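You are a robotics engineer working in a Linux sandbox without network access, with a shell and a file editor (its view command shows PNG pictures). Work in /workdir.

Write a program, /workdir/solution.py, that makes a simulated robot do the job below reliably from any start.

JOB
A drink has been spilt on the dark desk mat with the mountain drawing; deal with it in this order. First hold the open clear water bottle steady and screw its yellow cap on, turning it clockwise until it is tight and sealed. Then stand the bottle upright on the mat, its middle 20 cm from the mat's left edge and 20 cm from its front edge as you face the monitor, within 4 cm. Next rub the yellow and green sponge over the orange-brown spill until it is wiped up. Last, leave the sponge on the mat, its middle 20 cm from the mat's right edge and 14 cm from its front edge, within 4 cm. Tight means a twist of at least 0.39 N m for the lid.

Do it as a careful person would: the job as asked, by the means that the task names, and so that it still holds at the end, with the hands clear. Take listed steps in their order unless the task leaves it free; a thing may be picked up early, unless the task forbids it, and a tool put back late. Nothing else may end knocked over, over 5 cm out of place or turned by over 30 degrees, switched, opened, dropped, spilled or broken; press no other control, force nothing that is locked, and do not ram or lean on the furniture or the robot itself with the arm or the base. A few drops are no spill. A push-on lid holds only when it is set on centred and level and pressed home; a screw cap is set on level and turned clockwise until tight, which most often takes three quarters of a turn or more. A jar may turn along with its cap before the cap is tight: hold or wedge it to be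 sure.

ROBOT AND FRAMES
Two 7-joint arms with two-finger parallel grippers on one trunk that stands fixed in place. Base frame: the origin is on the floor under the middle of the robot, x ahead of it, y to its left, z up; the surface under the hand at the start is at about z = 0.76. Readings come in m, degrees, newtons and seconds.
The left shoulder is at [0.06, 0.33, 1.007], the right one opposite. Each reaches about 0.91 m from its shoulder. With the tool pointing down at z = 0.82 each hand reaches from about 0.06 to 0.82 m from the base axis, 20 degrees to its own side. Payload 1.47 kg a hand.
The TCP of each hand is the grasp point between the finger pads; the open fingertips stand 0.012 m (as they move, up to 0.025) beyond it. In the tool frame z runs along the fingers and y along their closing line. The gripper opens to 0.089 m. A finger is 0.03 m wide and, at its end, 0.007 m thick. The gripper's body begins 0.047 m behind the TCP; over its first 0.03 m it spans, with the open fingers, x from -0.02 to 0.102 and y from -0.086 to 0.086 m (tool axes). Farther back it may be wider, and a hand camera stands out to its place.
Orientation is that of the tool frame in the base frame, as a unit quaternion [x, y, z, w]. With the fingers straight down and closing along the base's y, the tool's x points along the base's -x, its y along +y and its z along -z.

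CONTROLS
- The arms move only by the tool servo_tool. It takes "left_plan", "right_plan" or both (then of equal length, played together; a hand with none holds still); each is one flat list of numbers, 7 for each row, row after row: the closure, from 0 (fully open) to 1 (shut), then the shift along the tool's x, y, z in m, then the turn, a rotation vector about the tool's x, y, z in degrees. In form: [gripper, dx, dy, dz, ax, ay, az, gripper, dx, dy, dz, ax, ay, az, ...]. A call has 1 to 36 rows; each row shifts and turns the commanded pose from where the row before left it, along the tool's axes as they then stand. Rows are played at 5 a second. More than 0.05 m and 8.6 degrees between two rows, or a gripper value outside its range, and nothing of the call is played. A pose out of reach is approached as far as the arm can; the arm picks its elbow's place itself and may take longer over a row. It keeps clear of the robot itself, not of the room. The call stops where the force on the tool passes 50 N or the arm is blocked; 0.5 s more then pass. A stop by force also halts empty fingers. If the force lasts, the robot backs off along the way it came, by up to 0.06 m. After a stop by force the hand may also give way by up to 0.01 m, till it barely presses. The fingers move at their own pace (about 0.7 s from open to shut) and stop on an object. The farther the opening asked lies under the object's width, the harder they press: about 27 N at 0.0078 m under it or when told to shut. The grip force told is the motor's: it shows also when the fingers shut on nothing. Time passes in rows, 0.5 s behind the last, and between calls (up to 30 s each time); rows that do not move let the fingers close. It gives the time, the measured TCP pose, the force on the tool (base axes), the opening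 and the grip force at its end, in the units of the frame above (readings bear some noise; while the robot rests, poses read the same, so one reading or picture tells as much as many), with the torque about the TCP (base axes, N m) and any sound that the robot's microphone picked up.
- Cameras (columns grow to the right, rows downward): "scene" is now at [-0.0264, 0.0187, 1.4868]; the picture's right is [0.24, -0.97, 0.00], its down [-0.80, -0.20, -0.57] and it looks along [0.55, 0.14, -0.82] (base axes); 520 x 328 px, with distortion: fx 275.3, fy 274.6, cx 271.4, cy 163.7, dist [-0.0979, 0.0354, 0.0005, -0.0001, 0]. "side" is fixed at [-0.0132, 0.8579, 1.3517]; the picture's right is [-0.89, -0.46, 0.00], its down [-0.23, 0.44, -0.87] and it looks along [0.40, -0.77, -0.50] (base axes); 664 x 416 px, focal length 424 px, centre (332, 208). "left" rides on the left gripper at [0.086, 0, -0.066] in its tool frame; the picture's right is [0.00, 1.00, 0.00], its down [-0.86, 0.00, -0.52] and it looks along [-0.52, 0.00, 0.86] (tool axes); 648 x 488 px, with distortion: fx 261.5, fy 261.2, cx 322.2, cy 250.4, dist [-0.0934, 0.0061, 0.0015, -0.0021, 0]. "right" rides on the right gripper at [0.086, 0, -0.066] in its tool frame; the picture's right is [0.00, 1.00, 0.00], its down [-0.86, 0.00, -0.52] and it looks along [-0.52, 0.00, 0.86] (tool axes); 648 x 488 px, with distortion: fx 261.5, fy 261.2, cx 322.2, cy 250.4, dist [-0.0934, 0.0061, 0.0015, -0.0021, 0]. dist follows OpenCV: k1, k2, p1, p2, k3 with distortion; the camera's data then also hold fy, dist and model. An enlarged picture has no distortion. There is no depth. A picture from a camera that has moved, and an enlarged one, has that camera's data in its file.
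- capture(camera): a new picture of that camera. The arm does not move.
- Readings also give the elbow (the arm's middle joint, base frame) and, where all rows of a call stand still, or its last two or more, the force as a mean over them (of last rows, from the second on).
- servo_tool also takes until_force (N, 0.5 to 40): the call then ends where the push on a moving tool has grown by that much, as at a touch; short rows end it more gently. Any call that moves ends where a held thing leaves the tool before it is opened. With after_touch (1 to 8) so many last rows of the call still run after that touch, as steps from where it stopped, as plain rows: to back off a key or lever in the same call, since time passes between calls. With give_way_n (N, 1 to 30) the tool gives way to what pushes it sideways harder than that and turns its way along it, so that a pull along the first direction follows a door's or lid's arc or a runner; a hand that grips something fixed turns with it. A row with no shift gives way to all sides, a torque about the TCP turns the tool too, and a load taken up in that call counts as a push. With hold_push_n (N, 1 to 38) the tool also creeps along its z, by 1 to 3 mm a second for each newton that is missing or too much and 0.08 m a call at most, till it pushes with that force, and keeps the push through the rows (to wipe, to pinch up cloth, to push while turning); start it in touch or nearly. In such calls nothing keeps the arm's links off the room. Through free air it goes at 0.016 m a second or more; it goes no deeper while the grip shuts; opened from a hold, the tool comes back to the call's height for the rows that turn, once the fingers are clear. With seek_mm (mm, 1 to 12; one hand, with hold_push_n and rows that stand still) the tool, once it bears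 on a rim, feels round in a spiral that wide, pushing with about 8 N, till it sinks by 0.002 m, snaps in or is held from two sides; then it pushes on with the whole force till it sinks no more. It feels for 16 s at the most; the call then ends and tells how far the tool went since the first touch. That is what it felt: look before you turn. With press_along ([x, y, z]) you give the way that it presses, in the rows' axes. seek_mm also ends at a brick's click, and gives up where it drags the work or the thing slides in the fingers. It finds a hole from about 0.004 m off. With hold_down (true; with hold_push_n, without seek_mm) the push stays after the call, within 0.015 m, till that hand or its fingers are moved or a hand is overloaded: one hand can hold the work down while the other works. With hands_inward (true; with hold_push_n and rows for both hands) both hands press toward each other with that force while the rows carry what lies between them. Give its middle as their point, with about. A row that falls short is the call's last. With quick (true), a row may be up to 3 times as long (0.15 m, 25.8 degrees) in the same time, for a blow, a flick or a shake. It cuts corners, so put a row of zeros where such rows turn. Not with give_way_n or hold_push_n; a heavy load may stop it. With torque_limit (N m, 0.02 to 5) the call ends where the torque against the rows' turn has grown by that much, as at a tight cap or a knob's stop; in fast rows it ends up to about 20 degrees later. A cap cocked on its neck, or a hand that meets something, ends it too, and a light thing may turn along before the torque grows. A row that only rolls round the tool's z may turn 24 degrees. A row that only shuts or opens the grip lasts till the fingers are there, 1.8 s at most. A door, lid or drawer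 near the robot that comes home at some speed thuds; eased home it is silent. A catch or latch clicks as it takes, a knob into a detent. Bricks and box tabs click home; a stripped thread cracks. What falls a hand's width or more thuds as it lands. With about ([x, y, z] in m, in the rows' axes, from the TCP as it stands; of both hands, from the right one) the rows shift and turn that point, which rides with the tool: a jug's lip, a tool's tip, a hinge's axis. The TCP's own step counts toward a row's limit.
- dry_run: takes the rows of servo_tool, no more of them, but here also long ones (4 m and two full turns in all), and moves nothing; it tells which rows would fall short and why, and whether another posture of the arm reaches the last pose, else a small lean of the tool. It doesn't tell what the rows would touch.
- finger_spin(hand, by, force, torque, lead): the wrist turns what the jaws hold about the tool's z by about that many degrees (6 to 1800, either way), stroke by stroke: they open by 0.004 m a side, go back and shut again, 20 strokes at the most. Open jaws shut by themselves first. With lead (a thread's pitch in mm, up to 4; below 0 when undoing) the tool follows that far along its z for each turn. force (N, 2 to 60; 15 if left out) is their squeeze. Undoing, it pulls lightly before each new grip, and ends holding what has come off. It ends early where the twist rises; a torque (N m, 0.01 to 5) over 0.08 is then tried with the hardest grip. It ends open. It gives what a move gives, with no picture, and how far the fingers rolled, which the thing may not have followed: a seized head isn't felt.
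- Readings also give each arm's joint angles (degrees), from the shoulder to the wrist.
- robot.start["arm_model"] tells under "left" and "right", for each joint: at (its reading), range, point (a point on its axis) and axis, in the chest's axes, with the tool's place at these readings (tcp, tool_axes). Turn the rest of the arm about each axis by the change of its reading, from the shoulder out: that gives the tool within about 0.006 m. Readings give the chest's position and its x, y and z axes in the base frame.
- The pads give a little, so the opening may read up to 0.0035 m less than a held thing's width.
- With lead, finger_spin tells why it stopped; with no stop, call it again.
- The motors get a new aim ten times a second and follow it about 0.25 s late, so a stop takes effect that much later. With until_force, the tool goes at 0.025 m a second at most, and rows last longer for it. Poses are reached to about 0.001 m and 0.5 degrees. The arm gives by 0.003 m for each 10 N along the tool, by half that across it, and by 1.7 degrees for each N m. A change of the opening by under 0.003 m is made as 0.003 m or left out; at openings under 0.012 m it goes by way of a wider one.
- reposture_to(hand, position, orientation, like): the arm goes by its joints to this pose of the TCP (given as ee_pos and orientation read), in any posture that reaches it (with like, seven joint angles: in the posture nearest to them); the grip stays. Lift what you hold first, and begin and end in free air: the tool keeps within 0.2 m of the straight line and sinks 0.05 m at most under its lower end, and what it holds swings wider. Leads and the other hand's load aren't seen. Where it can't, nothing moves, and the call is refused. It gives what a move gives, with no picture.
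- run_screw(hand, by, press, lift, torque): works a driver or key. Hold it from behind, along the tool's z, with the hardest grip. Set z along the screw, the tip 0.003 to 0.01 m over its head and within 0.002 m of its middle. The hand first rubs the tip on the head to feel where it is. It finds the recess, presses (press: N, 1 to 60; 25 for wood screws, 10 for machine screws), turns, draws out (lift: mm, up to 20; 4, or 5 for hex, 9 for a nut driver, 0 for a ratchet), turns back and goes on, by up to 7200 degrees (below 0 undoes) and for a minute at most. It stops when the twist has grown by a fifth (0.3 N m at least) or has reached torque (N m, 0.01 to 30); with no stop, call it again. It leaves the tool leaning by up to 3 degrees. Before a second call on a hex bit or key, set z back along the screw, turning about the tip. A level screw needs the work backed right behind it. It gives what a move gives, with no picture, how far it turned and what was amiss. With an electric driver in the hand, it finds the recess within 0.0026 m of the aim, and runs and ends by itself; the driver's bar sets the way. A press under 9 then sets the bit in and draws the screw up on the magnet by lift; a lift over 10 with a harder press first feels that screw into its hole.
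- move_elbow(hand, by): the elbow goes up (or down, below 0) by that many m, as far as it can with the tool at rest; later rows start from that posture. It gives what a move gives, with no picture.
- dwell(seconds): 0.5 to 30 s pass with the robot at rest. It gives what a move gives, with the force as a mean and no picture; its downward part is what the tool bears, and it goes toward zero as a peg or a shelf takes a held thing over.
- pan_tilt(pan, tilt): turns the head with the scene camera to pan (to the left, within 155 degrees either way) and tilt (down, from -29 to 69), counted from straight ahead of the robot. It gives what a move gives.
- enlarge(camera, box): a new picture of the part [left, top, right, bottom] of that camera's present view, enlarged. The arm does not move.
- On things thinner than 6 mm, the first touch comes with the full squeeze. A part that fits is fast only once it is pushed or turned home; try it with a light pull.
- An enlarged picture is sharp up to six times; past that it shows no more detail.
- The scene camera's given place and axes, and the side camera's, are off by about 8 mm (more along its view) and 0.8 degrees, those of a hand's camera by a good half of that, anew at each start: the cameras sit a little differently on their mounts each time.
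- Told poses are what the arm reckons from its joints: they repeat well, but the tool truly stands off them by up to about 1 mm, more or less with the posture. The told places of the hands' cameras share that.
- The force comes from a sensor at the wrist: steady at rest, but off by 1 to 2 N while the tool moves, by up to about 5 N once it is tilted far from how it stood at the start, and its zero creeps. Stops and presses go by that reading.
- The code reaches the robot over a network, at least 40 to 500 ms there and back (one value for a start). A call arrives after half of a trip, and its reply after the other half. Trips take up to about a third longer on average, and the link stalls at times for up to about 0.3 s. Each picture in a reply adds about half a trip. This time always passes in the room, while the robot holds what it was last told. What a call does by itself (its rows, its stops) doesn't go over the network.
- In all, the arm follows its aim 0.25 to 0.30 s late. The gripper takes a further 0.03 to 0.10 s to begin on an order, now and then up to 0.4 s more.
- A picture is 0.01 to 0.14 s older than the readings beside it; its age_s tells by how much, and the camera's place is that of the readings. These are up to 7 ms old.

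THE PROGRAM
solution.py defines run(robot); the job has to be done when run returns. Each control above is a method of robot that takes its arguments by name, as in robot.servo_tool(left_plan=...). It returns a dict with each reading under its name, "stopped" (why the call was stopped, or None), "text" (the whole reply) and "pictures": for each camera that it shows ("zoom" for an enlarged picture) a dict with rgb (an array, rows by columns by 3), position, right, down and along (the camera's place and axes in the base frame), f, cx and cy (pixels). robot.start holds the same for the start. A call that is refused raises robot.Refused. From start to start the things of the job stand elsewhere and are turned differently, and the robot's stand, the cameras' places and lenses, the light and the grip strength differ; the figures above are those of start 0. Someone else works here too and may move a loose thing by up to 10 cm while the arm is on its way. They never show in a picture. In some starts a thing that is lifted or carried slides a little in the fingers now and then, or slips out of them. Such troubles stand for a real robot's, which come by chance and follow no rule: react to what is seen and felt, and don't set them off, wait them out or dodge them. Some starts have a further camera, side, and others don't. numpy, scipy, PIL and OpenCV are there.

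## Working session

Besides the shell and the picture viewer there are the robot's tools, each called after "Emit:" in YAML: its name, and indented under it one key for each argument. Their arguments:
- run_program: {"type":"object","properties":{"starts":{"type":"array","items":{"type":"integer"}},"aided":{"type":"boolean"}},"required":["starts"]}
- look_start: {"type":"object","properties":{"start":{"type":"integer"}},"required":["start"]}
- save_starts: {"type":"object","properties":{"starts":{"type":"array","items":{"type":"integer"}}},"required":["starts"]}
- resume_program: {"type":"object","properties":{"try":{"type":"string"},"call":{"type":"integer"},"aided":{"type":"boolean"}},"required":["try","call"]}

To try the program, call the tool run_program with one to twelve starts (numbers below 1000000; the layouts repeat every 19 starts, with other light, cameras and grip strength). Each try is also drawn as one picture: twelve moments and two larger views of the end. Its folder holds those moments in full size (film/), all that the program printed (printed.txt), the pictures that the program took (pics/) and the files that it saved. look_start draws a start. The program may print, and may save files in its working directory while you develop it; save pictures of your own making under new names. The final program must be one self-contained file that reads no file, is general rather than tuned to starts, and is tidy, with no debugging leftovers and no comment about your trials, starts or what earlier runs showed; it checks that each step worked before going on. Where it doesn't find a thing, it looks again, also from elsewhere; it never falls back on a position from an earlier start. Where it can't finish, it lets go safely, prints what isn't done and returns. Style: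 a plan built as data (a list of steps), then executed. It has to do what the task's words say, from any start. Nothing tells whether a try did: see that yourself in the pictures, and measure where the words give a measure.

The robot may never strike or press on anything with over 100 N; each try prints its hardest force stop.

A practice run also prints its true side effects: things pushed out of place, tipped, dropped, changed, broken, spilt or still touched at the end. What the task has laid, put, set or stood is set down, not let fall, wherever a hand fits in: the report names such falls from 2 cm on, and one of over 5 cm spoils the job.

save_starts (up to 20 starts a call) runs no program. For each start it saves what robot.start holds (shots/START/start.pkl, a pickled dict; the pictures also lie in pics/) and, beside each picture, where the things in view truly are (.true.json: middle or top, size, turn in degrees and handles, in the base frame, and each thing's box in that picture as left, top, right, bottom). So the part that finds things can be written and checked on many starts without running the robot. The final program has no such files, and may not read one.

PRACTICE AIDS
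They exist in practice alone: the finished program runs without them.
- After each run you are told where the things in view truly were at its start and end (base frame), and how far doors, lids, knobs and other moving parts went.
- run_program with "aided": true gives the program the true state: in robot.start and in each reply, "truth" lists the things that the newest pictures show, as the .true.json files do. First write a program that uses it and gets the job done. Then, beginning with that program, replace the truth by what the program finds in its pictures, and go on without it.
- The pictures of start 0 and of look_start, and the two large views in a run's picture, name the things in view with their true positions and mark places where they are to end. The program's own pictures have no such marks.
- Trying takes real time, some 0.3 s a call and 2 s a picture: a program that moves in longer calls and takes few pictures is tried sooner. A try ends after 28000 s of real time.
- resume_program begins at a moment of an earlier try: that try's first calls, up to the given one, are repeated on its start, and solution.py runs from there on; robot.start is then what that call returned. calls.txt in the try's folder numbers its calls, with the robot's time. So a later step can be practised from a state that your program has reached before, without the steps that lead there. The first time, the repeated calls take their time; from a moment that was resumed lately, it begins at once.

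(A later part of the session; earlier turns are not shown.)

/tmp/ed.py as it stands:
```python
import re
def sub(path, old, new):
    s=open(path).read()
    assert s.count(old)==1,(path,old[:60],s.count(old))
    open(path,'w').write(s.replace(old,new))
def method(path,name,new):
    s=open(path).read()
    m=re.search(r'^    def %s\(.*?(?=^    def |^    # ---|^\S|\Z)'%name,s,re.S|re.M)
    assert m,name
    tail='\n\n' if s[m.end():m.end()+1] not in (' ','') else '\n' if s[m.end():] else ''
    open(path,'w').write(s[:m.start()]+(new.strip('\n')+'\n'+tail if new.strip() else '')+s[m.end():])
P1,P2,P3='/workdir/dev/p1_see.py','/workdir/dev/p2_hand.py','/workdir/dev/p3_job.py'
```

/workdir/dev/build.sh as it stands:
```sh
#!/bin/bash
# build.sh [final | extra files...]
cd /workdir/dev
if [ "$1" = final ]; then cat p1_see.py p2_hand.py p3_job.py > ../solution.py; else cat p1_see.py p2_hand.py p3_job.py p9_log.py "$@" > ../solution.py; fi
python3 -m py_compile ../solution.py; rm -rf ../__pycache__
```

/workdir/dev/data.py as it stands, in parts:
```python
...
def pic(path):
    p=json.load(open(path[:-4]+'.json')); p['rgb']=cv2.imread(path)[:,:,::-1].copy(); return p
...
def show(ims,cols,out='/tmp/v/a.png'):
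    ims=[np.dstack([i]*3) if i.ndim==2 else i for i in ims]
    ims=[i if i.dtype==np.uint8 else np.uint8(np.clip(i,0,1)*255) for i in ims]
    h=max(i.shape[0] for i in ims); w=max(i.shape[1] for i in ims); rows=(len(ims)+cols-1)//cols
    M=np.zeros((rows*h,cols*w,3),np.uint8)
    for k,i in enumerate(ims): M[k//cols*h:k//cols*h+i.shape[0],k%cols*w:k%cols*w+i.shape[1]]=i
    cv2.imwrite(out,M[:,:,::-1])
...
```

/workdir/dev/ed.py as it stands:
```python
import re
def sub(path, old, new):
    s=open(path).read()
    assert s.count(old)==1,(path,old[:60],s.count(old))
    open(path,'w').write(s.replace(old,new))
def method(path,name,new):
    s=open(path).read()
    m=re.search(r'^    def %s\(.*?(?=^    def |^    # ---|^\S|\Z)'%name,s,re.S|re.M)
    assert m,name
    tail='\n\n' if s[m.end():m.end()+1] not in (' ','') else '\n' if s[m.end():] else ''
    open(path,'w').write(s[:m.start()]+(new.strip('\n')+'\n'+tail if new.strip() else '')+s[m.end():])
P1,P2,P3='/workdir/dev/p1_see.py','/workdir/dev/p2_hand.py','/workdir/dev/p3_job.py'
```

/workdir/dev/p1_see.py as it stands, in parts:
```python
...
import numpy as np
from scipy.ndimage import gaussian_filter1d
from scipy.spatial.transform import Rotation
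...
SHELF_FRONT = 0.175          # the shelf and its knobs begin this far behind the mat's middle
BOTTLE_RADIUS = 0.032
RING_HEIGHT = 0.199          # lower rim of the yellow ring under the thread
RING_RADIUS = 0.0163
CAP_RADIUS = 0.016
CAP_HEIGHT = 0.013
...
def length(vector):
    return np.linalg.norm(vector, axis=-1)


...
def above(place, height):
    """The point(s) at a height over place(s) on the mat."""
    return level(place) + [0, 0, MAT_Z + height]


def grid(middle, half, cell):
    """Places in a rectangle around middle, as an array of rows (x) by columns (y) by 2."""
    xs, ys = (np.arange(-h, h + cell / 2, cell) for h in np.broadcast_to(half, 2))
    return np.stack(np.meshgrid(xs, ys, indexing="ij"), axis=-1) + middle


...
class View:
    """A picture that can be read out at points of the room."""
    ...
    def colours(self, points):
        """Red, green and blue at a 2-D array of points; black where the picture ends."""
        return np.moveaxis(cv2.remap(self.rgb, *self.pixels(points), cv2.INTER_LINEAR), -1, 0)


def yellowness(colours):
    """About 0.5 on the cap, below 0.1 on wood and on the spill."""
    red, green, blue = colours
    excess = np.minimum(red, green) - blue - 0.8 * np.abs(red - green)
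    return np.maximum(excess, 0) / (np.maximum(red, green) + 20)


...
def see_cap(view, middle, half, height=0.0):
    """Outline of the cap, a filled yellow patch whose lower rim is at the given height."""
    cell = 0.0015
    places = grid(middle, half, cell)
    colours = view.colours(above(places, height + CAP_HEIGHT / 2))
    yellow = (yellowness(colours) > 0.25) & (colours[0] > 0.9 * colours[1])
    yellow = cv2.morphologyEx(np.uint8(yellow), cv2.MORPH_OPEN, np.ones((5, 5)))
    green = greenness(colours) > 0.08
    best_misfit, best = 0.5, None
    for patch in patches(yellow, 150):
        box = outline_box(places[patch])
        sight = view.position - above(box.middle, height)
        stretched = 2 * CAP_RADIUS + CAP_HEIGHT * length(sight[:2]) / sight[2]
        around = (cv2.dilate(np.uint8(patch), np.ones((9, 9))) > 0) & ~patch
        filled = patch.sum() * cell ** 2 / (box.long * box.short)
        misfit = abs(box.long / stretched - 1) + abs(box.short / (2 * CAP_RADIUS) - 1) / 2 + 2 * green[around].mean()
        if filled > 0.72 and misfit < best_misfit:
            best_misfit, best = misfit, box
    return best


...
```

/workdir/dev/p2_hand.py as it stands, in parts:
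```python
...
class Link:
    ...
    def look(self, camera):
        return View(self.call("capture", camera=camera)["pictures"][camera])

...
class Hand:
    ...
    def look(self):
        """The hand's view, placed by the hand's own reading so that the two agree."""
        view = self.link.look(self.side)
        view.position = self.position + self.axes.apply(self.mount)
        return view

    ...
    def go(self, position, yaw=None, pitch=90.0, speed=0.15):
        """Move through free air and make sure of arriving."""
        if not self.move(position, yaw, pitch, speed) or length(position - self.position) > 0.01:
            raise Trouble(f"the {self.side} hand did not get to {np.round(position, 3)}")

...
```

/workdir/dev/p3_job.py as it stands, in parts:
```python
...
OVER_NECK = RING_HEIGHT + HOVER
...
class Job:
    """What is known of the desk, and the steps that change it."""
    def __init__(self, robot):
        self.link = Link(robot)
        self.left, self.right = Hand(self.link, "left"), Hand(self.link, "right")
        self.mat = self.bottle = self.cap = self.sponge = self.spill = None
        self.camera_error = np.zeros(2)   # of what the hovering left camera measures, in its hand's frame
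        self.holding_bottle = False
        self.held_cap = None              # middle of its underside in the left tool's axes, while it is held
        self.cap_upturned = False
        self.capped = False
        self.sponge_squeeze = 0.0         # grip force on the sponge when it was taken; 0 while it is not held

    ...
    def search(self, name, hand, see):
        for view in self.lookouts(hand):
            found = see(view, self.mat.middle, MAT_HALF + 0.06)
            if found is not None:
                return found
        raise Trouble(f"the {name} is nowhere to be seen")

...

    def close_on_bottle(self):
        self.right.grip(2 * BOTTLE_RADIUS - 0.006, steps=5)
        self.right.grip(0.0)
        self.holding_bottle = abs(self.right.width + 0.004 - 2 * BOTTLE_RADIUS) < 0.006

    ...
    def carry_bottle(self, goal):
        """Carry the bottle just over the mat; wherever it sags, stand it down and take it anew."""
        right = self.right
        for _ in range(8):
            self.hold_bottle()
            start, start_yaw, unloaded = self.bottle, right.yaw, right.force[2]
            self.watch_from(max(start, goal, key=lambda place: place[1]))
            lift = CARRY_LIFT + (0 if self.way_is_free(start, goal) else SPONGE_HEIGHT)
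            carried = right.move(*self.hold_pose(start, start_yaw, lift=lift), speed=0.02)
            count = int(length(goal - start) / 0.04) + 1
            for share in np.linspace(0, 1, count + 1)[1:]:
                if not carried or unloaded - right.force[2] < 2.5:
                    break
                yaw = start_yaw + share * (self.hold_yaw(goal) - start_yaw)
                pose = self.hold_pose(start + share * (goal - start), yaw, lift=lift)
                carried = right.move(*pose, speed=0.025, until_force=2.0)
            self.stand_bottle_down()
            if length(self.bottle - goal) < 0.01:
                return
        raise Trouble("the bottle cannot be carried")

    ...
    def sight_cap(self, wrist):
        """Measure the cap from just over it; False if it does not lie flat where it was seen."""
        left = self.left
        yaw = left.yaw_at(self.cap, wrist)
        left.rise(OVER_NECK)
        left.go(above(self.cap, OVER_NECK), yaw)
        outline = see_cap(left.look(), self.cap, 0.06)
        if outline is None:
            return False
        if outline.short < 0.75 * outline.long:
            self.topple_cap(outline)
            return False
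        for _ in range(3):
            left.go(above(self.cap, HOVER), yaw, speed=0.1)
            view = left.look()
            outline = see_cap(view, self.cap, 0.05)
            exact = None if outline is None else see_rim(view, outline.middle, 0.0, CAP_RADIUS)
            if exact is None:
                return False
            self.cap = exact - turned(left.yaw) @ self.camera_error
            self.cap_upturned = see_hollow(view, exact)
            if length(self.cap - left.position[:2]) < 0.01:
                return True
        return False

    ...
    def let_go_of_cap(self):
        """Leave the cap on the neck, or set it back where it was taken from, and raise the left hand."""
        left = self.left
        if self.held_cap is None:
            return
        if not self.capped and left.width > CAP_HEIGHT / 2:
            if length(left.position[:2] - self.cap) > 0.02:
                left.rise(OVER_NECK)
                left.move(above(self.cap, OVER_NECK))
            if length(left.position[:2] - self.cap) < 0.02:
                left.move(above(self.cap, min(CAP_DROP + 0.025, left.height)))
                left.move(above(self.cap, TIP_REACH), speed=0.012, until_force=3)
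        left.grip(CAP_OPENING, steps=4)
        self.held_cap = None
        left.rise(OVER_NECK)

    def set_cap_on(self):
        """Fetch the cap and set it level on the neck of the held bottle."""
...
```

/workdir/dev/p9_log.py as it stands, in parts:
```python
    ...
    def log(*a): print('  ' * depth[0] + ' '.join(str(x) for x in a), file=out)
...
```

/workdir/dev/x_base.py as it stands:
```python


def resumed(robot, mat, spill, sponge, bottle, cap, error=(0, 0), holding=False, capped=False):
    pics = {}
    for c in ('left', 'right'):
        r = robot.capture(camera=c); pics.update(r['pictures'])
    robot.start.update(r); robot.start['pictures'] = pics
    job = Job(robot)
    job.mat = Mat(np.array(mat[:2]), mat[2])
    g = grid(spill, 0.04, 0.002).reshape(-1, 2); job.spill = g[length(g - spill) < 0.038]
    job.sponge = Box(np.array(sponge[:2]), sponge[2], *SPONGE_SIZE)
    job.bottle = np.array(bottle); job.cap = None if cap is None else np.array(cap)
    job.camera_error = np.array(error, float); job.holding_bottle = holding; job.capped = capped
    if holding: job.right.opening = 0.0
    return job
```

```bash
cd /workdir; grep -n "see_cap\|topple\|<lid\|repos\|hollow\|TROUBLE\|REFUSED" runs/012_start67/log.txt | sed 's/  */ /g' | cut -c1-220 | head -40
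```

```text
3: #1 captu {'camera': 'left'} <wat ([0.558,0.117,0.87],0,50.0)> <spo ([0.554,-0.1,0.779],None,0.795)> <lid ([0.358,0.225,0.77],180,47.0)>
4: = see_cap None
6: = see_cap Box(middle=array([0.368, 0.225]), yaw=180.0, long=0.036, short=0.03)
29: = see_cap Box(middle=array([0.3598, 0.2235]), yaw=180.0, long=0.0315, short=0.03)
32: = see_cap Box(middle=array([0.36, 0.22]), yaw=90.0, long=0.036, short=0.033)
34: = see_hollow True
41: #15 servo L t=162.6 p=[0.3581,0.2239,0.7895] F=[0.2,-0.1,0.0] Tz=-0.01 w=0.0308/2.1 q=[140,16,-115,159,29,31,125] <lid ([0.358,0.224,0.77],180,47.0)>
46: #17 servo L t=166.4 p=[0.3581,0.2226,1.0215] F=[-0.2,-0.3,0.0] Tz=0.01 w=0.0308/26.2 q=[150,42,-143,136,24,81,122] <lid ([0.358,0.223,1.002],180,47.0)>
47: #18 servo L t=173.0 p=[0.3607,0.3669,1.0218] F=[-0.2,0.1,-0.2] Tz=0.01 w=0.0308/26.2 q=[138,40,-153,138,17,79,-114] <lid ([0.361,0.366,1.002],179,-169.0)>
49: #19 servo L t=175.1 p=[0.3616,0.3662,0.8143] F=[-0.2,-0.3,-0.1] Tz=0.02 w=0.0308/26.0 q=[135,20,-138,161,22,36,-113] <lid ([0.362,0.365,0.794],179,-169.0)>
50: #20 servo {'until_force': 3} L t=178.1 p=[0.3618,0.3673,0.7898] F=[-0.1,0.1,0.5] Tz=0.0 w=0.0308/25.6 q=[132,13,-135,162,20,29,-112] !! stopped in row 12 (left hand): TOUCH <lid ([0.362,0.37,0.77],180,-168.0)>
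56: = see_cap Box(middle=array([0.362 , 0.3744]), yaw=90.0, long=0.033, short=0.0315)
59: = see_cap Box(middle=array([0.363 , 0.3739]), yaw=90.0, long=0.039, short=0.0315)
61: = see_hollow True
68: #30 servo L t=196.0 p=[0.3632,0.3826,0.7898] F=[-1.7,1.6,-0.1] Tz=0.27 w=0.0313/3.1 q=[106,-26,-145,136,32,68,-152] <lid ([0.364,0.37,0.77],180,-168.0)>
71: #32 servo L t=198.3 p=[0.3621,0.3841,0.8122] F=[-1.6,1.8,-0.6] Tz=0.24 w=0.0313/25.9 q=[103,-22,-143,137,33,71,-151] <lid ([0.362,0.371,0.792],180,-168.0)>
72: #33 servo L t=201.7 p=[0.3633,0.3513,0.8147] F=[1.0,-0.7,-0.7] Tz=0.08 w=0.0313/26.0 q=[118,47,-94,158,29,41,-98] <wat ([0.558,0.117,0.87],0,50.0)> <lid ([0.364,0.371,0.801],90,179.0)>
73: #34 servo {'until_force': 2} L t=204.5 p=[0.3635,0.3507,0.7921] F=[0.8,-1.3,0.1] Tz=0.09 w=0.0313/26.3 q=[113,45,-88,158,30,36,-96] !! stopped in row 11 (left hand): TOUCH <lid ([0.364,0.37,0.779],90,179.0)>
74: #35 servo L t=206.5 p=[0.3633,0.3506,0.792] F=[0.9,-0.9,-0.6] Tz=0.08 w=0.0497/0.1 q=[113,46,-87,158,30,37,-96] <wat ([0.557,0.117,0.87],0,50.0)> <lid ([0.366,0.37,0.779],90,179.0)>
82: #40 servo L t=217.6 p=[0.3621,0.3832,0.79] F=[-1.9,1.8,0.1] Tz=0.24 w=0.0315/4.4 q=[106,-25,-146,137,32,68,-153] <wat ([0.557,0.117,0.87],0,51.0)> <lid ([0.362,0.37,0.779],90,-180.0)>
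83: #41 servo L t=219.0 p=[0.3621,0.3832,0.7901] F=[-1.7,1.7,-0.2] Tz=0.25 w=0.0315/26.6 q=[106,-25,-146,137,32,68,-153] <lid ([0.363,0.37,0.779],89,-180.0)>
85: #42 servo L t=219.9 p=[0.3621,0.3837,0.812] F=[-2.1,1.6,-0.5] Tz=0.3 w=0.0315/26.3 q=[104,-22,-144,137,33,71,-152] <lid ([0.362,0.37,0.801],90,-179.0)>
86: #43 servo L t=223.4 p=[0.3618,0.3606,0.8063] F=[0.8,-0.6,-0.4] Tz=0.06 w=0.0315/26.3 q=[116,44,-93,159,25,38,-95] <lid ([0.362,0.371,0.793],1,156.0)>
87: #44 servo {'until_force': 2} L t=225.6 p=[0.3619,0.3606,0.792] F=[0.9,-0.8,0.1] Tz=0.08 w=0.0315/27.0 q=[113,43,-89,160,26,34,-94] !! stopped in row 8 (left hand): TOUCH <lid ([0.362,0.371,0.779],1,157.0)>
88: #45 servo L t=227.5 p=[0.3619,0.3606,0.792] F=[0.8,-0.6,-0.4] Tz=0.08 w=0.0499/0.1 q=[113,43,-89,160,26,34,-94] <lid ([0.362,0.371,0.77],0,157.0)>
95: #49 repos L t=239.0 p=[0.3597,0.23,1.1624] F=[-0.3,-0.3,-0.1] Tz=0.02 w=0.0499/0.1 q=[20,-28,-1,111,0,97,-134]
98: = see_cap Box(middle=array([0.3635, 0.375 ]), yaw=90.0, long=0.036, short=0.033)
121: = see_cap Box(middle=array([0.3635, 0.3713]), yaw=180.0, long=0.033, short=0.0315)
124: = see_cap Box(middle=array([0.363 , 0.3693]), yaw=180.0, long=0.036, short=0.0315)
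126: = see_hollow False
133: #63 servo L t=263.4 p=[0.3619,0.3714,0.7882] F=[-0.1,0.1,0.0] Tz=0.0 w=0.0313/2.8 q=[15,-10,-25,162,-10,27,152] <lid ([0.363,0.371,0.77],0,157.0)>
142: #66 servo L t=267.2 p=[0.3609,0.3714,1.0221] F=[-0.4,0.3,-0.5] Tz=0.0 w=0.0313/25.9 q=[12,-36,-16,139,-9,77,155] <lid ([0.361,0.371,1.004],0,157.0)>
143: #67 servo L t=270.2 p=[0.5591,0.1178,1.0214] F=[0.0,0.0,-0.3] Tz=0.03 w=0.0313/26.3 q=[27,12,-5,93,1,75,145] <lid ([0.559,0.118,1.003],0,126.0)>
150: #69 servo L t=271.5 p=[0.5566,0.1192,1.0123] F=[-0.3,0.1,-0.1] Tz=0.0 w=0.0313/26.6 q=[27,12,-4,94,1,74,144] <lid ([0.557,0.119,0.994],0,126.0)>
151: #70 servo {'until_force': 3} L t=275.0 p=[0.5571,0.1177,0.9942] F=[-0.2,0.2,0.4] Tz=0.02 w=0.0313/26.5 q=[27,13,-4,96,1,71,145] !! stopped in row 15 (left hand): TOUCH <lid ([0.557,0.117,0.976],0,126.0)>
```

```bash
cd /workdir/dev && cat > x1.py <<'E'


def run(robot):
    job = resumed(robot, (0.468, -0.004, -0.5), (0.4069, -0.0712), (0.5605, -0.0985, 77.5), (0.5574, 0.1179), None, holding=True)
    tip = Job.tip_cap; n = [0]
    def once(self, a, b):
        r = tip(self, a, b); n[0] += 1
        if n[0] == 1:
            for yaw in (90, 120, 150, 180, 225, 270):
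                self.left.go(above(self.cap, OVER_NECK), yaw); see_cap(self.left.look(), self.cap, 0.06)
            return False
        return r
    Job.tip_cap = once
    try:
        job.set_cap_on()
    except Trouble as t: print(t)
E
./build.sh x_base.py x1.py
```

```text
(no output)
```

Emit:
resume_program:
  try: "010_start67"
  call: 49
  aided: true

```text
start 67: the program ran to its end; ended at 327 s after 128 calls; force stops 0; side effects: water bottle is still touched; water bottle/cap is still touched; sponge was laid on the spill, not wiped over it; picture: runs/013_start67/film.png
truly, at the start (base frame, m): water bottle middle [0.558, 0.117, 0.87], turned 50.0 degrees; desk mat top [0.42, 0.01, 0.763], turned -90.0 degrees; sponge middle [0.554, -0.1, 0.779]; headphone level knob middle [0.634, -0.216, 0.942], turned to 0.0 degrees (shut 0.0, open 270.0); lens cover middle [0.689, 0.096, 1.4], turned to -0.0 degrees (shut 0.0, open 150.0); headphone amplifier middle [0.72, -0.187, 0.94], turned -90.0 degrees; monitor screen middle [0.739, 0.08, 1.184], turned to -0.0 degrees (shut 0.0, open 14.0); desk mat middle [0.46, -0.005, 0.762], turned -90.0 degrees; audio converter middle [0.721, -0.183, 0.897], turned -90.0 degrees; amplifier volume knob middle [0.641, 0.282, 0.902], turned to 0.0 degrees (shut 0.0, open 270.0); webcam middle [0.731, 0.095, 1.383], turned -91.0 degrees; watch puck middle [0.595, -0.276, 0.793], turned to 0.0 degrees (shut 0.0, open 88.0)
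truly, at the end (base frame, m): water bottle middle [0.558, 0.117, 0.87], turned 51.0 degrees; desk mat top [0.42, 0.01, 0.763], turned -90.0 degrees; sponge middle [0.554, -0.1, 0.779]; lid middle [0.558, 0.117, 0.976], turned -11.0 degrees; remote control middle [0.678, 0.194, 0.826], turned -90.0 degrees; organiser tray middle [0.697, 0.194, 0.825], turned -90.0 degrees; portable drive middle [0.732, 0.178, 0.895], turned -90.0 degrees; desk mat middle [0.46, -0.004, 0.762], turned -90.0 degrees; amplifier volume knob middle [0.641, 0.282, 0.902], turned to 0.0 degrees (shut 0.0, open 270.0); monitor middle [0.758, 0.058, 0.879], turned -91.0 degrees; amplifier valve middle [0.72, 0.246, 0.966], turned -90.0 degrees; game controller middle [0.745, 0.058, 0.918], turned -84.0 degrees; remote control middle [0.678, -0.054, 0.826], turned -90.0 degrees; organiser tray middle [0.696, -0.046, 0.825], turned -90.0 degrees; amplifier gain switch middle [0.643, 0.328, 0.899], turned to -0.0 degrees (shut 0.0, open 34.0); grey controller pairing button middle [0.779, 0.061, 0.934], slid to -0.0 (shut 0.0, open 0.002)
truly, parts that move: headphone level knob turns from 0 (shut) to 270 (open) degrees: 0 at the start, 0 to 0 on the way, 0 at the end; lens cover turns from 0 (shut) to 150 (open) degrees: -0 at the start, -0 to -0 on the way, -0 at the end; monitor screen turns from 0 (shut) to 14 (open) degrees: -0 at the start, -0 to -0 on the way, -0 at the end; amplifier volume knob turns from 0 (shut) to 270 (open) degrees: 0 at the start, 0 to 0 on the way, 0 at the end; watch puck turns from 0 (shut) to 88 (open) degrees: 0 at the start, 0 to 0 on the way, 0 at the end; amplifier gain switch turns from 0 (shut) to 34 (open) degrees: -0 at the start, -0 to -0 on the way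, -0 at the end; amplifier power switch turns from 0 (shut) to 34 (open) degrees: -0 at the start, -0 to -0 on the way, -0 at the end; monitor turntable turns from 0 (shut) to 6 (open) degrees: 0 at the start, 0 to 0 on the way, 0 at the end
```

```bash
cd /workdir; grep -n "see_cap\|topple\|<lid\|repos\|hollow\|TROUBLE\|REFUSED" runs/013_start67/log.txt | sed 's/  */ /g; s/ q=\[[^]]*\]//' | cut -c1-200 | sed -n 15,62p
```

```text
92: = see_cap Box(middle=array([0.371, 0.387]), yaw=90.0, long=0.033, short=0.03)
115: = see_cap Box(middle=array([0.371 , 0.3832]), yaw=180.0, long=0.033, short=0.0315)
118: = see_cap Box(middle=array([0.3805, 0.3771]), yaw=72.6459732055664, long=0.03266110992431641, short=0.020580974578857422)
120: = see_hollow True
132: #53 servo L t=180.7 p=[0.3698,0.3821,1.0226] F=[-0.1,-0.2,-0.5] Tz=0.0 w=0.0313/25.5 <lid ([0.368,0.383,1.004],180,-121.0)>
133: #54 servo L t=188.1 p=[0.3622,0.3666,1.0224] F=[0.0,0.1,-0.1] Tz=0.02 w=0.0313/25.9 <lid ([0.362,0.365,1.003],180,-6.0)>
135: #55 servo L t=189.2 p=[0.3619,0.3673,0.9319] F=[-0.5,0.4,0.1] Tz=0.01 w=0.0/19.8 !! heard: thud | stopped in row 4 (left hand): the held thing left the tool <wat ([0.557,0.117,0.87],0,50.0)> <lid
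143: = see_cap Box(middle=array([0.362 , 0.3669]), yaw=90.0, long=0.033, short=0.0315)
146: = see_cap Box(middle=array([0.363 , 0.3672]), yaw=90.0, long=0.0375, short=0.0315)
148: = see_hollow True
155: #67 servo L t=219.9 p=[0.3631,0.3779,0.7898] F=[-1.7,1.7,-0.5] Tz=0.25 w=0.0313/3.6 <lid ([0.363,0.364,0.77],180,-13.0)>
156: #68 servo L t=221.2 p=[0.3631,0.378,0.7897] F=[-1.8,1.5,-0.7] Tz=0.25 w=0.0313/26.6 <lid ([0.363,0.364,0.77],180,-14.0)>
158: #69 servo L t=222.2 p=[0.3635,0.3785,0.8124] F=[-1.8,1.5,-0.6] Tz=0.26 w=0.0313/26.2 <lid ([0.363,0.364,0.793],180,-14.0)>
159: #70 servo L t=225.6 p=[0.3626,0.3458,0.8156] F=[0.7,-0.9,-0.6] Tz=0.07 w=0.0313/25.8 <lid ([0.363,0.366,0.802],89,0.0)>
160: #71 servo {'until_force': 2} L t=228.4 p=[0.3626,0.3453,0.7932] F=[1.0,-0.7,0.2] Tz=0.08 w=0.0313/26.3 !! stopped in row 12 (left hand): TOUCH <lid ([0.363,0.365,0.779],90,0.0)>
166: = see_cap Box(middle=array([0.3621, 0.3713]), yaw=180.0, long=0.0315, short=0.0225)
169: = see_cap Box(middle=array([0.3591, 0.3713]), yaw=180.0, long=0.0315, short=0.0195)
172: = see_cap Box(middle=array([0.3584, 0.3691]), yaw=180.0, long=0.033, short=0.018)
175: = see_cap Box(middle=array([0.3576, 0.3653]), yaw=180.0, long=0.0315, short=0.0135)
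178: = see_cap Box(middle=array([0.3591, 0.3623]), yaw=180.0, long=0.0315, short=0.0195)
181: = see_cap Box(middle=array([0.3629, 0.3608]), yaw=180.0, long=0.033, short=0.0225)
186: #88 repos L t=252.8 p=[0.3601,0.2296,1.163] F=[-0.2,0.2,-0.1] Tz=0.01 w=0.0497/0.0
189: = see_cap Box(middle=array([0.3658, 0.3735]), yaw=180.0, long=0.0315, short=0.024)
212: = see_cap Box(middle=array([0.3658, 0.3638]), yaw=180.0, long=0.033, short=0.0195)
213: > topple_cap
217: #100 servo {'until_force': 3} L t=277.5 p=[0.3666,0.3592,0.8116] F=[-0.3,0.5,-0.2] Tz=0.01 w=0.0/22.6 <lid ([0.363,0.345,0.77],0,15.0)>
225: #105 repos L t=291.5 p=[0.3601,0.23,1.1627] F=[0.0,0.1,-0.2] Tz=0.02 w=0.0499/0.1 <wat ([0.557,0.117,0.87],0,51.0)>
228: = see_cap Box(middle=array([0.3643, 0.3495]), yaw=180.0, long=0.0345, short=0.033)
251: = see_cap Box(middle=array([0.3643, 0.3465]), yaw=180.0, long=0.033, short=0.03)
254: = see_cap Box(middle=array([0.3623, 0.3445]), yaw=180.0, long=0.036, short=0.033)
256: = see_hollow False
263: #119 servo L t=315.4 p=[0.3615,0.3446,0.7884] F=[-0.4,0.0,0.1] Tz=0.01 w=0.0313/3.1 <lid ([0.363,0.344,0.77],1,16.0)>
272: #122 servo L t=319.3 p=[0.3629,0.3435,1.0223] F=[-0.2,0.1,-0.6] Tz=0.01 w=0.0313/25.9 <lid ([0.364,0.343,1.004],1,16.0)>
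273: #123 servo L t=322.0 p=[0.5573,0.1181,1.0218] F=[-0.5,0.2,-0.2] Tz=0.01 w=0.0313/26.1 <lid ([0.558,0.117,1.004],1,-11.0)>
280: #125 servo L t=323.3 p=[0.5575,0.1177,1.0115] F=[-0.6,0.2,0.0] Tz=0.0 w=0.0313/26.6 <lid ([0.558,0.117,0.993],1,-11.0)>
281: #126 servo {'until_force': 3} L t=326.6 p=[0.5573,0.1179,0.9945] F=[-1.5,0.2,0.3] Tz=0.03 w=0.0313/26.8 !! stopped in row 13 (left hand): TOUCH <wat ([0.558,0.117,0.87],0,51.0)> <lid ([0.558,0.11
```

```bash
cd /workdir; sed -n '44,90p;116,131p' runs/013_start67/log.txt | sed 's/  */ /g; s/ q=\[[^]]*\]//; s/ F=.* w=/ w=/' | cut -c1-220 | grep -v "see_ring\|sight_neck\|close_on"; cd dev; python3 - <<'E'
from data import *
exec(open('p1_see.py').read())
ims=[];ms=[]
import re
d='/workdir/runs/013_start67'
for f in sorted(glob.glob(d+'/pics/*_left.png')):
    p=pic(f)
    if 0.885<p['position'][2]<0.895:
        v=View(p); c=v.position[:2]+0.086*np.array(p['along'][:2])/length(np.array(p['along'][:2]))
        col=v.colours(above(grid(c,0.04,0.0004),0.0065)); ims.append(np.uint8(np.moveaxis(col,0,-1))); ms.append(np.dstack([yellowness(col)>0.25,yellowness(col)>0.15,yellowness(col)*2])*1.0)
show(ims+ms,len(ims))
E
```

```text
 #16 servo L t=104.9 p=[0.3613,0.3663,1.0217] w=0.0092/2.9 !! heard: thud | stopped in row 30 (left hand): the held thing left the tool <lid ([0.37,0.384,0.772],175,-121.0)>
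 > let_go_of_cap
 #17 servo L t=106.9 p=[0.3705,0.2154,1.0223] w=0.0/20.8
 #18 servo L t=109.1 p=[0.3708,0.2152,0.8134] w=0.0/21.1 <lid ([0.37,0.383,0.77],180,-121.0)>
 #19 servo {'until_force': 3} L t=112.3 p=[0.3711,0.2156,0.7873] w=0.0/21.8 !! stopped in row 13 (left hand): TOUCH
 #20 servo L t=114.9 p=[0.3714,0.2152,0.7871] w=0.0497/0.0
 #21 servo L t=117.2 p=[0.3715,0.2154,1.0227] w=0.0497/0.2
 > park
 #22 servo L t=118.8 p=[0.3719,0.2153,1.1328] w=0.0497/0.1
 #23 servo L t=120.0 p=[0.3603,0.2303,1.1632] w=0.0497/0.1
 #24 repos L t=124.2 p=[0.3602,0.2304,1.1633] w=0.0497/0.1
 > search
 #25 captu {'camera': 'left'}
 = see_cap Box(middle=array([0.371, 0.387]), yaw=90.0, long=0.033, short=0.03)
 = search Box(middle=array([0.371, 0.387]), yaw=90.0, long=0.033, short=0.03)
 > make_room
 > hold_bottle
 > suits_screwing
 = suits_screwing True
 > calibrate_on_neck
 #26 servo L t=127.8 p=[0.5575,0.1192,1.1633] w=0.0497/0.0
 #27 servo L t=129.6 p=[0.5567,0.1174,1.0221] w=0.0497/0.1
 #28 captu {'camera': 'left'}
 = see_rim [0.5563 0.1191]
 #29 servo L t=135.5 p=[0.5567,0.1178,1.022] w=0.0497/0.1
 #30 captu {'camera': 'left'}
 = see_rim [0.5578 0.1159]
 > sight_cap
 #31 servo L t=138.6 p=[0.3719,0.3882,1.0211] w=0.0497/0.1
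 #32 captu {'camera': 'left'}
 = see_cap Box(middle=array([0.3718, 0.3825]), yaw=90.0, long=0.033, short=0.0315)
 #33 servo L t=141.4 p=[0.3713,0.3881,0.8235] w=0.0497/0.1
 #34 captu {'camera': 'left'}
 = see_cap None
 = sight_cap False
 > let_go_of_cap
 > park
 #35 servo L t=144.5 p=[0.3702,0.3872,1.1323] w=0.0497/0.2
 #36 servo L t=146.5 p=[0.3605,0.2298,1.1636] w=0.0497/0.0
 #37 repos L t=153.3 p=[0.3598,0.23,1.1634] w=0.0497/0.0
 > search
 #46 servo L t=170.4 p=[0.3704,0.3872,0.8231] w=0.0497/0.0
 #47 captu {'camera': 'left'}
 = see_cap Box(middle=array([0.3805, 0.3771]), yaw=72.6459732055664, long=0.03266110992431641, short=0.020580974578857422)
 = see_rim [0.3719 0.3807]
 = see_hollow True
 = sight_cap True
 > pinch_cap
 #48 servo L t=171.7 p=[0.3713,0.3816,0.8037] w=0.0497/0.1
 #49 servo {'until_force': 3} L t=174.2 p=[0.3709,0.3816,0.7856] w=0.0497/0.0 !! stopped in row 10 (left hand): TOUCH
 #50 servo L t=175.2 p=[0.3707,0.3817,0.7882] w=0.0497/0.0
 #51 servo L t=177.0 p=[0.3708,0.3818,0.7882] w=0.0313/4.3
 #52 servo L t=178.4 p=[0.3708,0.3818,0.7882] w=0.0313/26.2
 = pinch_cap True
 > turn_cap_over
```

View /tmp/v/a.png

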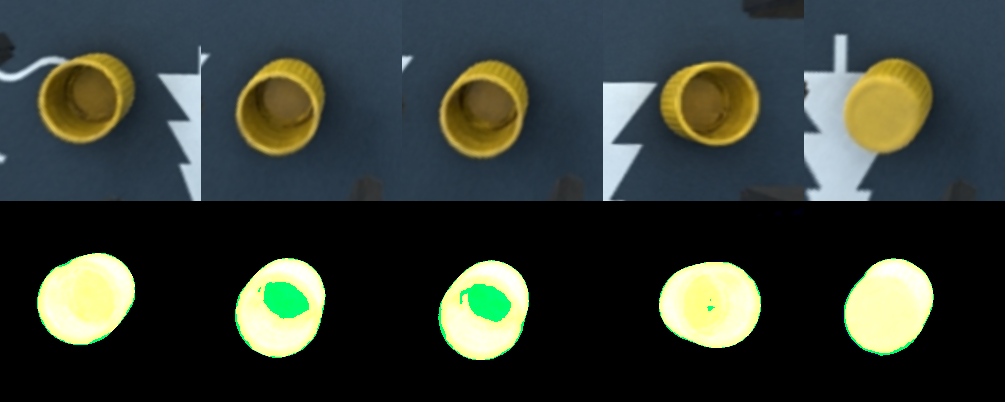

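```bash
cd /workdir/dev && python3 - <<'E'
exec(open('ed.py').read())
sub(P1,"from scipy.ndimage import gaussian_filter1d","from scipy.ndimage import binary_fill_holes, gaussian_filter1d")
sub(P1,'''    yellow = (yellowness(colours) > 0.25) & (colours[0] > 0.9 * colours[1])
''','''    shade = yellowness(colours) * (colours[0] > 0.9 * colours[1])
    yellow = binary_fill_holes(shade > 0.25) & (shade > 0.1)
''')
sub(P3,"outline.short < 0.75 * outline.long","outline.short < 0.8 * outline.long")
sub(P3,"if not self.capped and left.width > CAP_HEIGHT / 2:","if not self.capped and left.width > CAP_HEIGHT / 2 and left.squeeze > 8:")
E
cd ..; for r in runs/009_* runs/010_*; do python3 - $r <<'E'
import sys,re
L=open(sys.argv[1]+'/log.txt').read().split('\n'); out=''; inside=False; prev=None
for l in L:
    m=re.search(r' R t=\S+ p=(\S+) F=(\S+) .* w=(\S+)/(\S+)',l)
    if '> watch_from' in l: inside=True; out+=f' | {prev}: '
    if '> stand_bottle_down' in l: inside=False
    if m:
        prev=eval(m.group(2))[2]
        if inside: out+=f'{prev}'+('T' if 'stopped' in l else '')+('' if float(m.group(4))>15 else f'(g{m.group(4)})')+' '
print(sys.argv[1][5:],out)
E
done
```

```text
009_start11  | 3.2: -3.9 -3.9 -3.7 -3.8 -3.6 -3.8 
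009_start12  | 0.0: -4.3 -4.6 -4.4  | 0.3: -4.5 -4.2 -4.2 -4.2 -4.2 -4.1 -4.3 
009_start13  | 0.1: -4.1 -4.0 -3.9  | 0.7: -4.1 -4.1 -4.1 -4.0 -4.2 -4.3 -4.0 
009_start14  | -0.9: -5.3 -5.2 -5.2  | -0.8: -5.6 -5.3 -5.6 -5.5 -5.3 -5.4 -5.3 
009_start16  | 0.2: -4.5 -4.3 -4.3 -4.4 -4.5 -4.5 -4.5 
009_start2  | 0.8: -3.8 -3.8 -4.3  | 1.3: -3.8 -4.0 -3.9 -3.9 -3.7 -3.6 -3.9 -3.6 
009_start29  | -0.6: -5.2 -4.9 -4.9 -5.1 -4.9 -5.1 
009_start34  | 3.5: -4.2 -4.2 -4.2 -4.2 -4.3  | 1.1: -3.9 -3.9 -3.9 -4.1 -4.0 -4.0 -4.2 
009_start5  | 0.1: -3.9 -4.0  | 2.8: -3.9 -3.7 -3.8 -4.0 -3.9 -4.1 
009_start6  | -0.7: -5.3 -5.2 -5.2  | -1.2: -5.8 -5.3 -5.7 -5.7 -5.4 -5.6 
009_start8  | 0.5: -6.0 -5.8 -5.6 -5.7 -5.2 -5.6 
009_start9  | 1.1: -3.1 -2.9 -3.0 -3.0 -2.8 -2.7 -3.0 
010_start29  | 2.0: 2.9  | 1.9: -5.2 -4.8 -4.7 -4.8 -4.7T  | -0.5: -4.8 -4.9 
010_start55  | 0.6: -4.1 -3.9 -4.1 -4.0 -4.1 -4.3T  | 0.6: -4.1 -4.0 -4.1 
010_start56  | 0.0: -4.7 -4.5 -4.6 -4.6  | -0.5: -5.0 -4.8 -5.1 -4.8 -4.6 -4.5 
010_start57  | 2.9: -4.3 -4.3 1.6T(g1.4)  | 2.9: -4.3 -4.1 -3.8 -3.9 
010_start58  | 5.9: -0.9 -1.2 -0.9  | 3.6: -1.3 -1.6 -0.9 -1.2 -1.6 -1.3 
010_start59  | -0.2: -4.7 -4.6 -4.4  | 0.3: -5.1 -4.7 -4.3 -4.7 -4.7 -4.9 -5.0 -4.9 
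010_start60  | 3.2: -4.0 -4.2 -3.9 -4.0  | 3.1: -3.9 -3.9 -3.7 -3.4 -3.9 -4.0 
010_start61  | 0.1: -4.0 0.2T(g2.3)  | 0.7: -4.1 -4.1  | -0.1: -4.1 -4.0 -4.1 -4.0 -4.1 -4.2 -4.2 -4.0 
010_start64  | 2.5: -4.6 -3.9 -4.0 -4.1  | 0.2: -4.4 1.6T(g1.4)  | 0.0: -4.4 -4.4 -4.3 -4.5 -4.4 -4.3 
010_start66  | 2.9: -3.8 -4.1 -3.8 -4.2 -3.7 -4.2 -4.1 
010_start67  | 0.6: -3.9 -3.8 -3.7 -3.7 -4.0 
010_start72  | 2.6: -1.9 -1.7 -1.9 -1.7  | 5.7: -1.9 -1.8 -2.0 -1.9 -1.6 -1.7 -1.9 -2.0 
```

```bash
cd /workdir/dev && python3 - <<'E'
exec(open('ed.py').read())
sub(P3,'''        self.holding_bottle = False
        self.held_cap''','''        self.holding_bottle = False
        self.unloaded = 0.0               # upward force reading of the right hand before it took the bottle
        self.held_cap''')
sub(P3,'''    def close_on_bottle(self):
''','''    def close_on_bottle(self):
        self.unloaded = self.right.force[2]
''')
sub(P3,"start, start_yaw, unloaded = self.bottle, right.yaw, right.force[2]","start, start_yaw = self.bottle, right.yaw")
sub(P3,"if not carried or unloaded - right.force[2] < 2.5:","if not carried or self.unloaded - right.force[2] < 0.6 * BOTTLE_WEIGHT:")
sub(P1,"BOTTLE_RADIUS = 0.032\n","BOTTLE_RADIUS = 0.032\nBOTTLE_WEIGHT = 4.2\n")
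E
cd ..; for r in runs/009_* runs/010_*; do python3 - $r <<'E'
import sys,re
L=open(sys.argv[1]+'/log.txt').read().split('\n'); out=''; inside=False; prev=None; e=None; v=[]
for l in L:
    m=re.search(r' R t=\S+ p=(\S+) F=(\S+) .* w=(\S+)/(\S+)',l)
    if '> close_on_bottle' in l: e=prev
    if '> watch_from' in l: inside=True; v=[]
    if '> stand_bottle_down' in l: inside=False; out+=f' | {min(v):.1f}..{max(v):.1f}'
    if m:
        prev=eval(m.group(2))[2]
        if inside: v.append(e-prev)
print(sys.argv[1][5:],out)
E
done; grep -n -A22 "> watch_from" runs/010_start29/log.txt | head -40 | sed 's/  */ /g' | cut -c1-250
```

```text
009_start11  | 3.7..4.0
009_start12  | 3.9..4.2 | 3.9..4.3
009_start13  | 3.9..4.1 | 4.1..4.4
009_start14  | 3.9..4.0 | 4.2..4.5
009_start16  | 4.0..4.2
009_start2  | 4.4..4.9 | 3.9..4.3
009_start29  | 4.3..4.6
009_start34  | 4.1..4.2 | 3.9..4.2
009_start5  | 3.9..4.0 | 3.9..4.3
009_start6  | 4.0..4.1 | 4.1..4.6
009_start8  | 3.3..4.1
009_start9  | 3.8..4.2
010_start29  | -3.5..-3.5 | 4.2..4.7 | 4.3..4.4
010_start55  | 4.2..4.6 | 4.3..4.4
010_start56  | 4.0..4.2 | 4.0..4.6
010_start57  | -1.5..4.4 | 4.1..4.6
010_start58  | 4.0..4.3 | 4.2..4.9
010_start59  | 4.2..4.5 | 4.0..4.8
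010_start60  | 4.3..4.6 | 3.7..4.3
010_start61  | -0.1..4.1 | 3.8..3.8 | 3.8..4.0
010_start64  | 3.6..4.3 | -1.5..4.5 | 4.1..4.3
010_start66  | 3.8..4.3
010_start67  | 3.9..4.2
010_start72  | 4.0..4.2 | 3.8..4.2
167: > watch_from
168- #70 servo L t=131.7 p=[0.5583,0.1181,1.1323] F=[0.2,0.0,-0.4] Tz=0.0 w=0.0503/0.1 q=[30,16,-9,70,2,94,-118]
169- #71 servo L t=134.0 p=[0.4553,0.2455,1.1327] F=[0.1,-0.1,-0.2] Tz=0.0 w=0.0503/0.0 q=[26,-14,-12,104,-2,89,-133] <wat ([0.558,0.118,0.87],0,50.0)>
170- #72 captu {'camera': 'scene'} <wat ([0.558,0.117,0.87],0,50.0)>
171- #73 captu {'camera': 'left'}
172- = see_sponge Sponge(middle=array([ 0.5329, -0.0913]), yaw=90.0)
173- = see_sponge None
174- #74 servo R t=137.3 p=[0.5579,0.1148,0.8873] F=[1.5,1.1,2.9] Tz=0.15 w=0.0587/26.7 q=[-1,36,45,106,122,16,21] <wat ([0.56,0.119,0.87],0,52.0)> <lid ([0.56,0.119,0.973],0,19.0)>
175- > stand_bottle_down
176- #75 servo {'until_force': 2.5} R t=138.8 p=[0.5581,0.1147,0.8873] F=[1.2,1.1,-2.5] Tz=0.14 w=0.0587/27.0 q=[-1,36,45,106,122,16,21] !! stopped in row 3 (right hand): TOUCH
177- #76 servo R t=141.9 p=[0.5572,0.1145,0.8877] F=[0.9,0.6,-0.5] Tz=0.14 w=0.0887/0.0 q=[-1,36,45,106,121,15,22]
178- > sight_neck
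179- #77 servo L t=144.2 p=[0.558,0.1166,1.1322] F=[0.3,0.1,-0.2] Tz=0.0 w=0.0503/0.0 q=[29,16,-8,69,2,95,-136]
180- #78 servo L t=146.0 p=[0.5592,0.1172,1.0224] F=[0.1,-0.1,0.2] Tz=-0.02 w=0.0503/0.0 q=[29,13,-7,92,2,75,-136]
181- #79 captu {'camera': 'left'}
182- = see_cap [0.5589 0.1223]
183- = see_rim [0.5557 0.1205]
184- = sight_neck [0.5594 0.1181]
185- #80 servo R t=148.2 p=[0.5585,0.1154,0.8736] F=[0.9,0.6,-0.5] Tz=0.14 w=0.0887/0.2 q=[0,38,43,106,124,16,19]
186- > close_on_bottle
187- #81 servo R t=151.1 p=[0.5583,0.1155,0.874] F=[0.1,0.7,0.1] Tz=0.15 w=0.0608/7.0 q=[0,38,43,106,124,17,19] <wat ([0.561,0.119,0.87],0,52.0)> <lid ([0.561,0.119,0.973],0,19.0)>
188- #82 servo R t=152.8 p=[0.5581,0.1152,0.874] F=[0.0,0.4,1.9] Tz=0.13 w=0.0593/26.7 q=[0,38,43,106,124,17,19] <wat ([0.56,0.119,0.87],0,52.0)> <lid ([0.561,0.119,0.973],0,18.0)>
189- > hold_bottle
190: > watch_from
191- #83 servo L t=154.7 p=[0.5583,0.1175,1.1326] F=[0.2,0.2,-0.1] Tz=0.0 w=0.0503/0.1 q=[28,16,-6,70,2,94,-136]
192- #84 servo L t=156.9 p=[0.4551,0.2454,1.1336] F=[0.2,0.3,-0.2] Tz=-0.01 w=0.0503/0.0 q=[23,-13,-9,103,-2,90,-133] <lid ([0.56,0.119,0.973],0,18.0)>
193- #85 captu {'camera': 'scene'}
194- #86 captu {'camera': 'left'}
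195- = see_sponge Sponge(middle=array([ 0.5329, -0.0921]), yaw=90.0)
196- = see_sponge None
197- #87 servo R t=159.8 p=[0.5586,0.1148,0.8827] F=[0.7,0.6,-5.2] Tz=0.1 w=0.0587/27.1 q=[0,37,44,106,121,15,22] <wat ([0.561,0.119,0.878],1,52.0)> <lid ([0.562,0.12,0.982],1,18.0)>
198- #88 servo {'until_force': 2.0} R t=162.3 p=[0.5377,0.1417,0.8849] F=[0.9,0.6,-4.8] Tz=0.14 w=0.0587/27.2 q=[2,37,45,105,122,15,21] <wat ([0.54,0.146,0.88],0,54.0)> <lid ([0.541,0.146,0.984],0,21.0)>
199- #89 servo {'until_force': 2.0} R t=164.8 p=[0.517,0.1652,0.8837] F=[1.1,0.6,-4.7] Tz=0.17 w=0.0587/27.0 q=[5,38,45,105,123,15,20] <wat ([0.519,0.17,0.879],0,57.0)> <lid ([0.519,0.17,0.983],0,24.0)>
200- #90 servo {'until_force': 2.0} R t=167.2 p=[0.4956,0.1917,0.8835] F=[1.1,0.7,-4.8] Tz=0.19 w=0.0587/26.6 q=[8,39,45,103,122,13,20] <wat ([0.497,0.196,0.879],1,60.0)> <lid ([0.498,0.197,0.983],1,26.0)>
201- #91 servo {'until_force': 2.0} R t=169.8 p=[0.4763,0.2146,0.8841] F=[0.7,0.7,-4.7] Tz=0.14 w=0.0587/27.0 q=[11,41,46,101,120,12,22] !! stopped in row 8 (right hand): TOUCH <wat ([0.477,0.218,0.874],3,62.0)> <lid ([0.477,0.214,0.978],3,29.0)>
202- > stand_bottle_down
203- #92 servo {'until_force': 2.5} R t=171.7 p=[0.4762,0.2141,0.8802] F=[0.7,0.7,-3.8] Tz=0.19 w=0.0587/27.4 q=[11,41,46,102,120,13,21] !! stopped in row 5 (right hand): TOUCH <wat ([0.477,0.218,0.871],2,62.0)> <lid ([0.476,0.214,0.974],2,29.0)>
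204- #93 servo R t=175.0 p=[0.4765,0.2143,0.8808] F=[1.0,0.8,-0.7] Tz=0.18 w=0.0887/0.1 q=[11,41,46,102,120,13,21] <wat ([0.478,0.222,0.87],0,62.0)> <lid ([0.478,0.222,0.973],0,29.0)>
205- > sight_neck
206- #94 servo L t=176.4 p=[0.4768,0.2173,1.1335] F=[0.3,0.0,0.1] Tz=0.0 w=0.0503/0.0 q=[24,-8,-8,98,-1,90,-134]
```

```bash
cd /workdir/dev && ./build.sh
```

```text
(no output)
```

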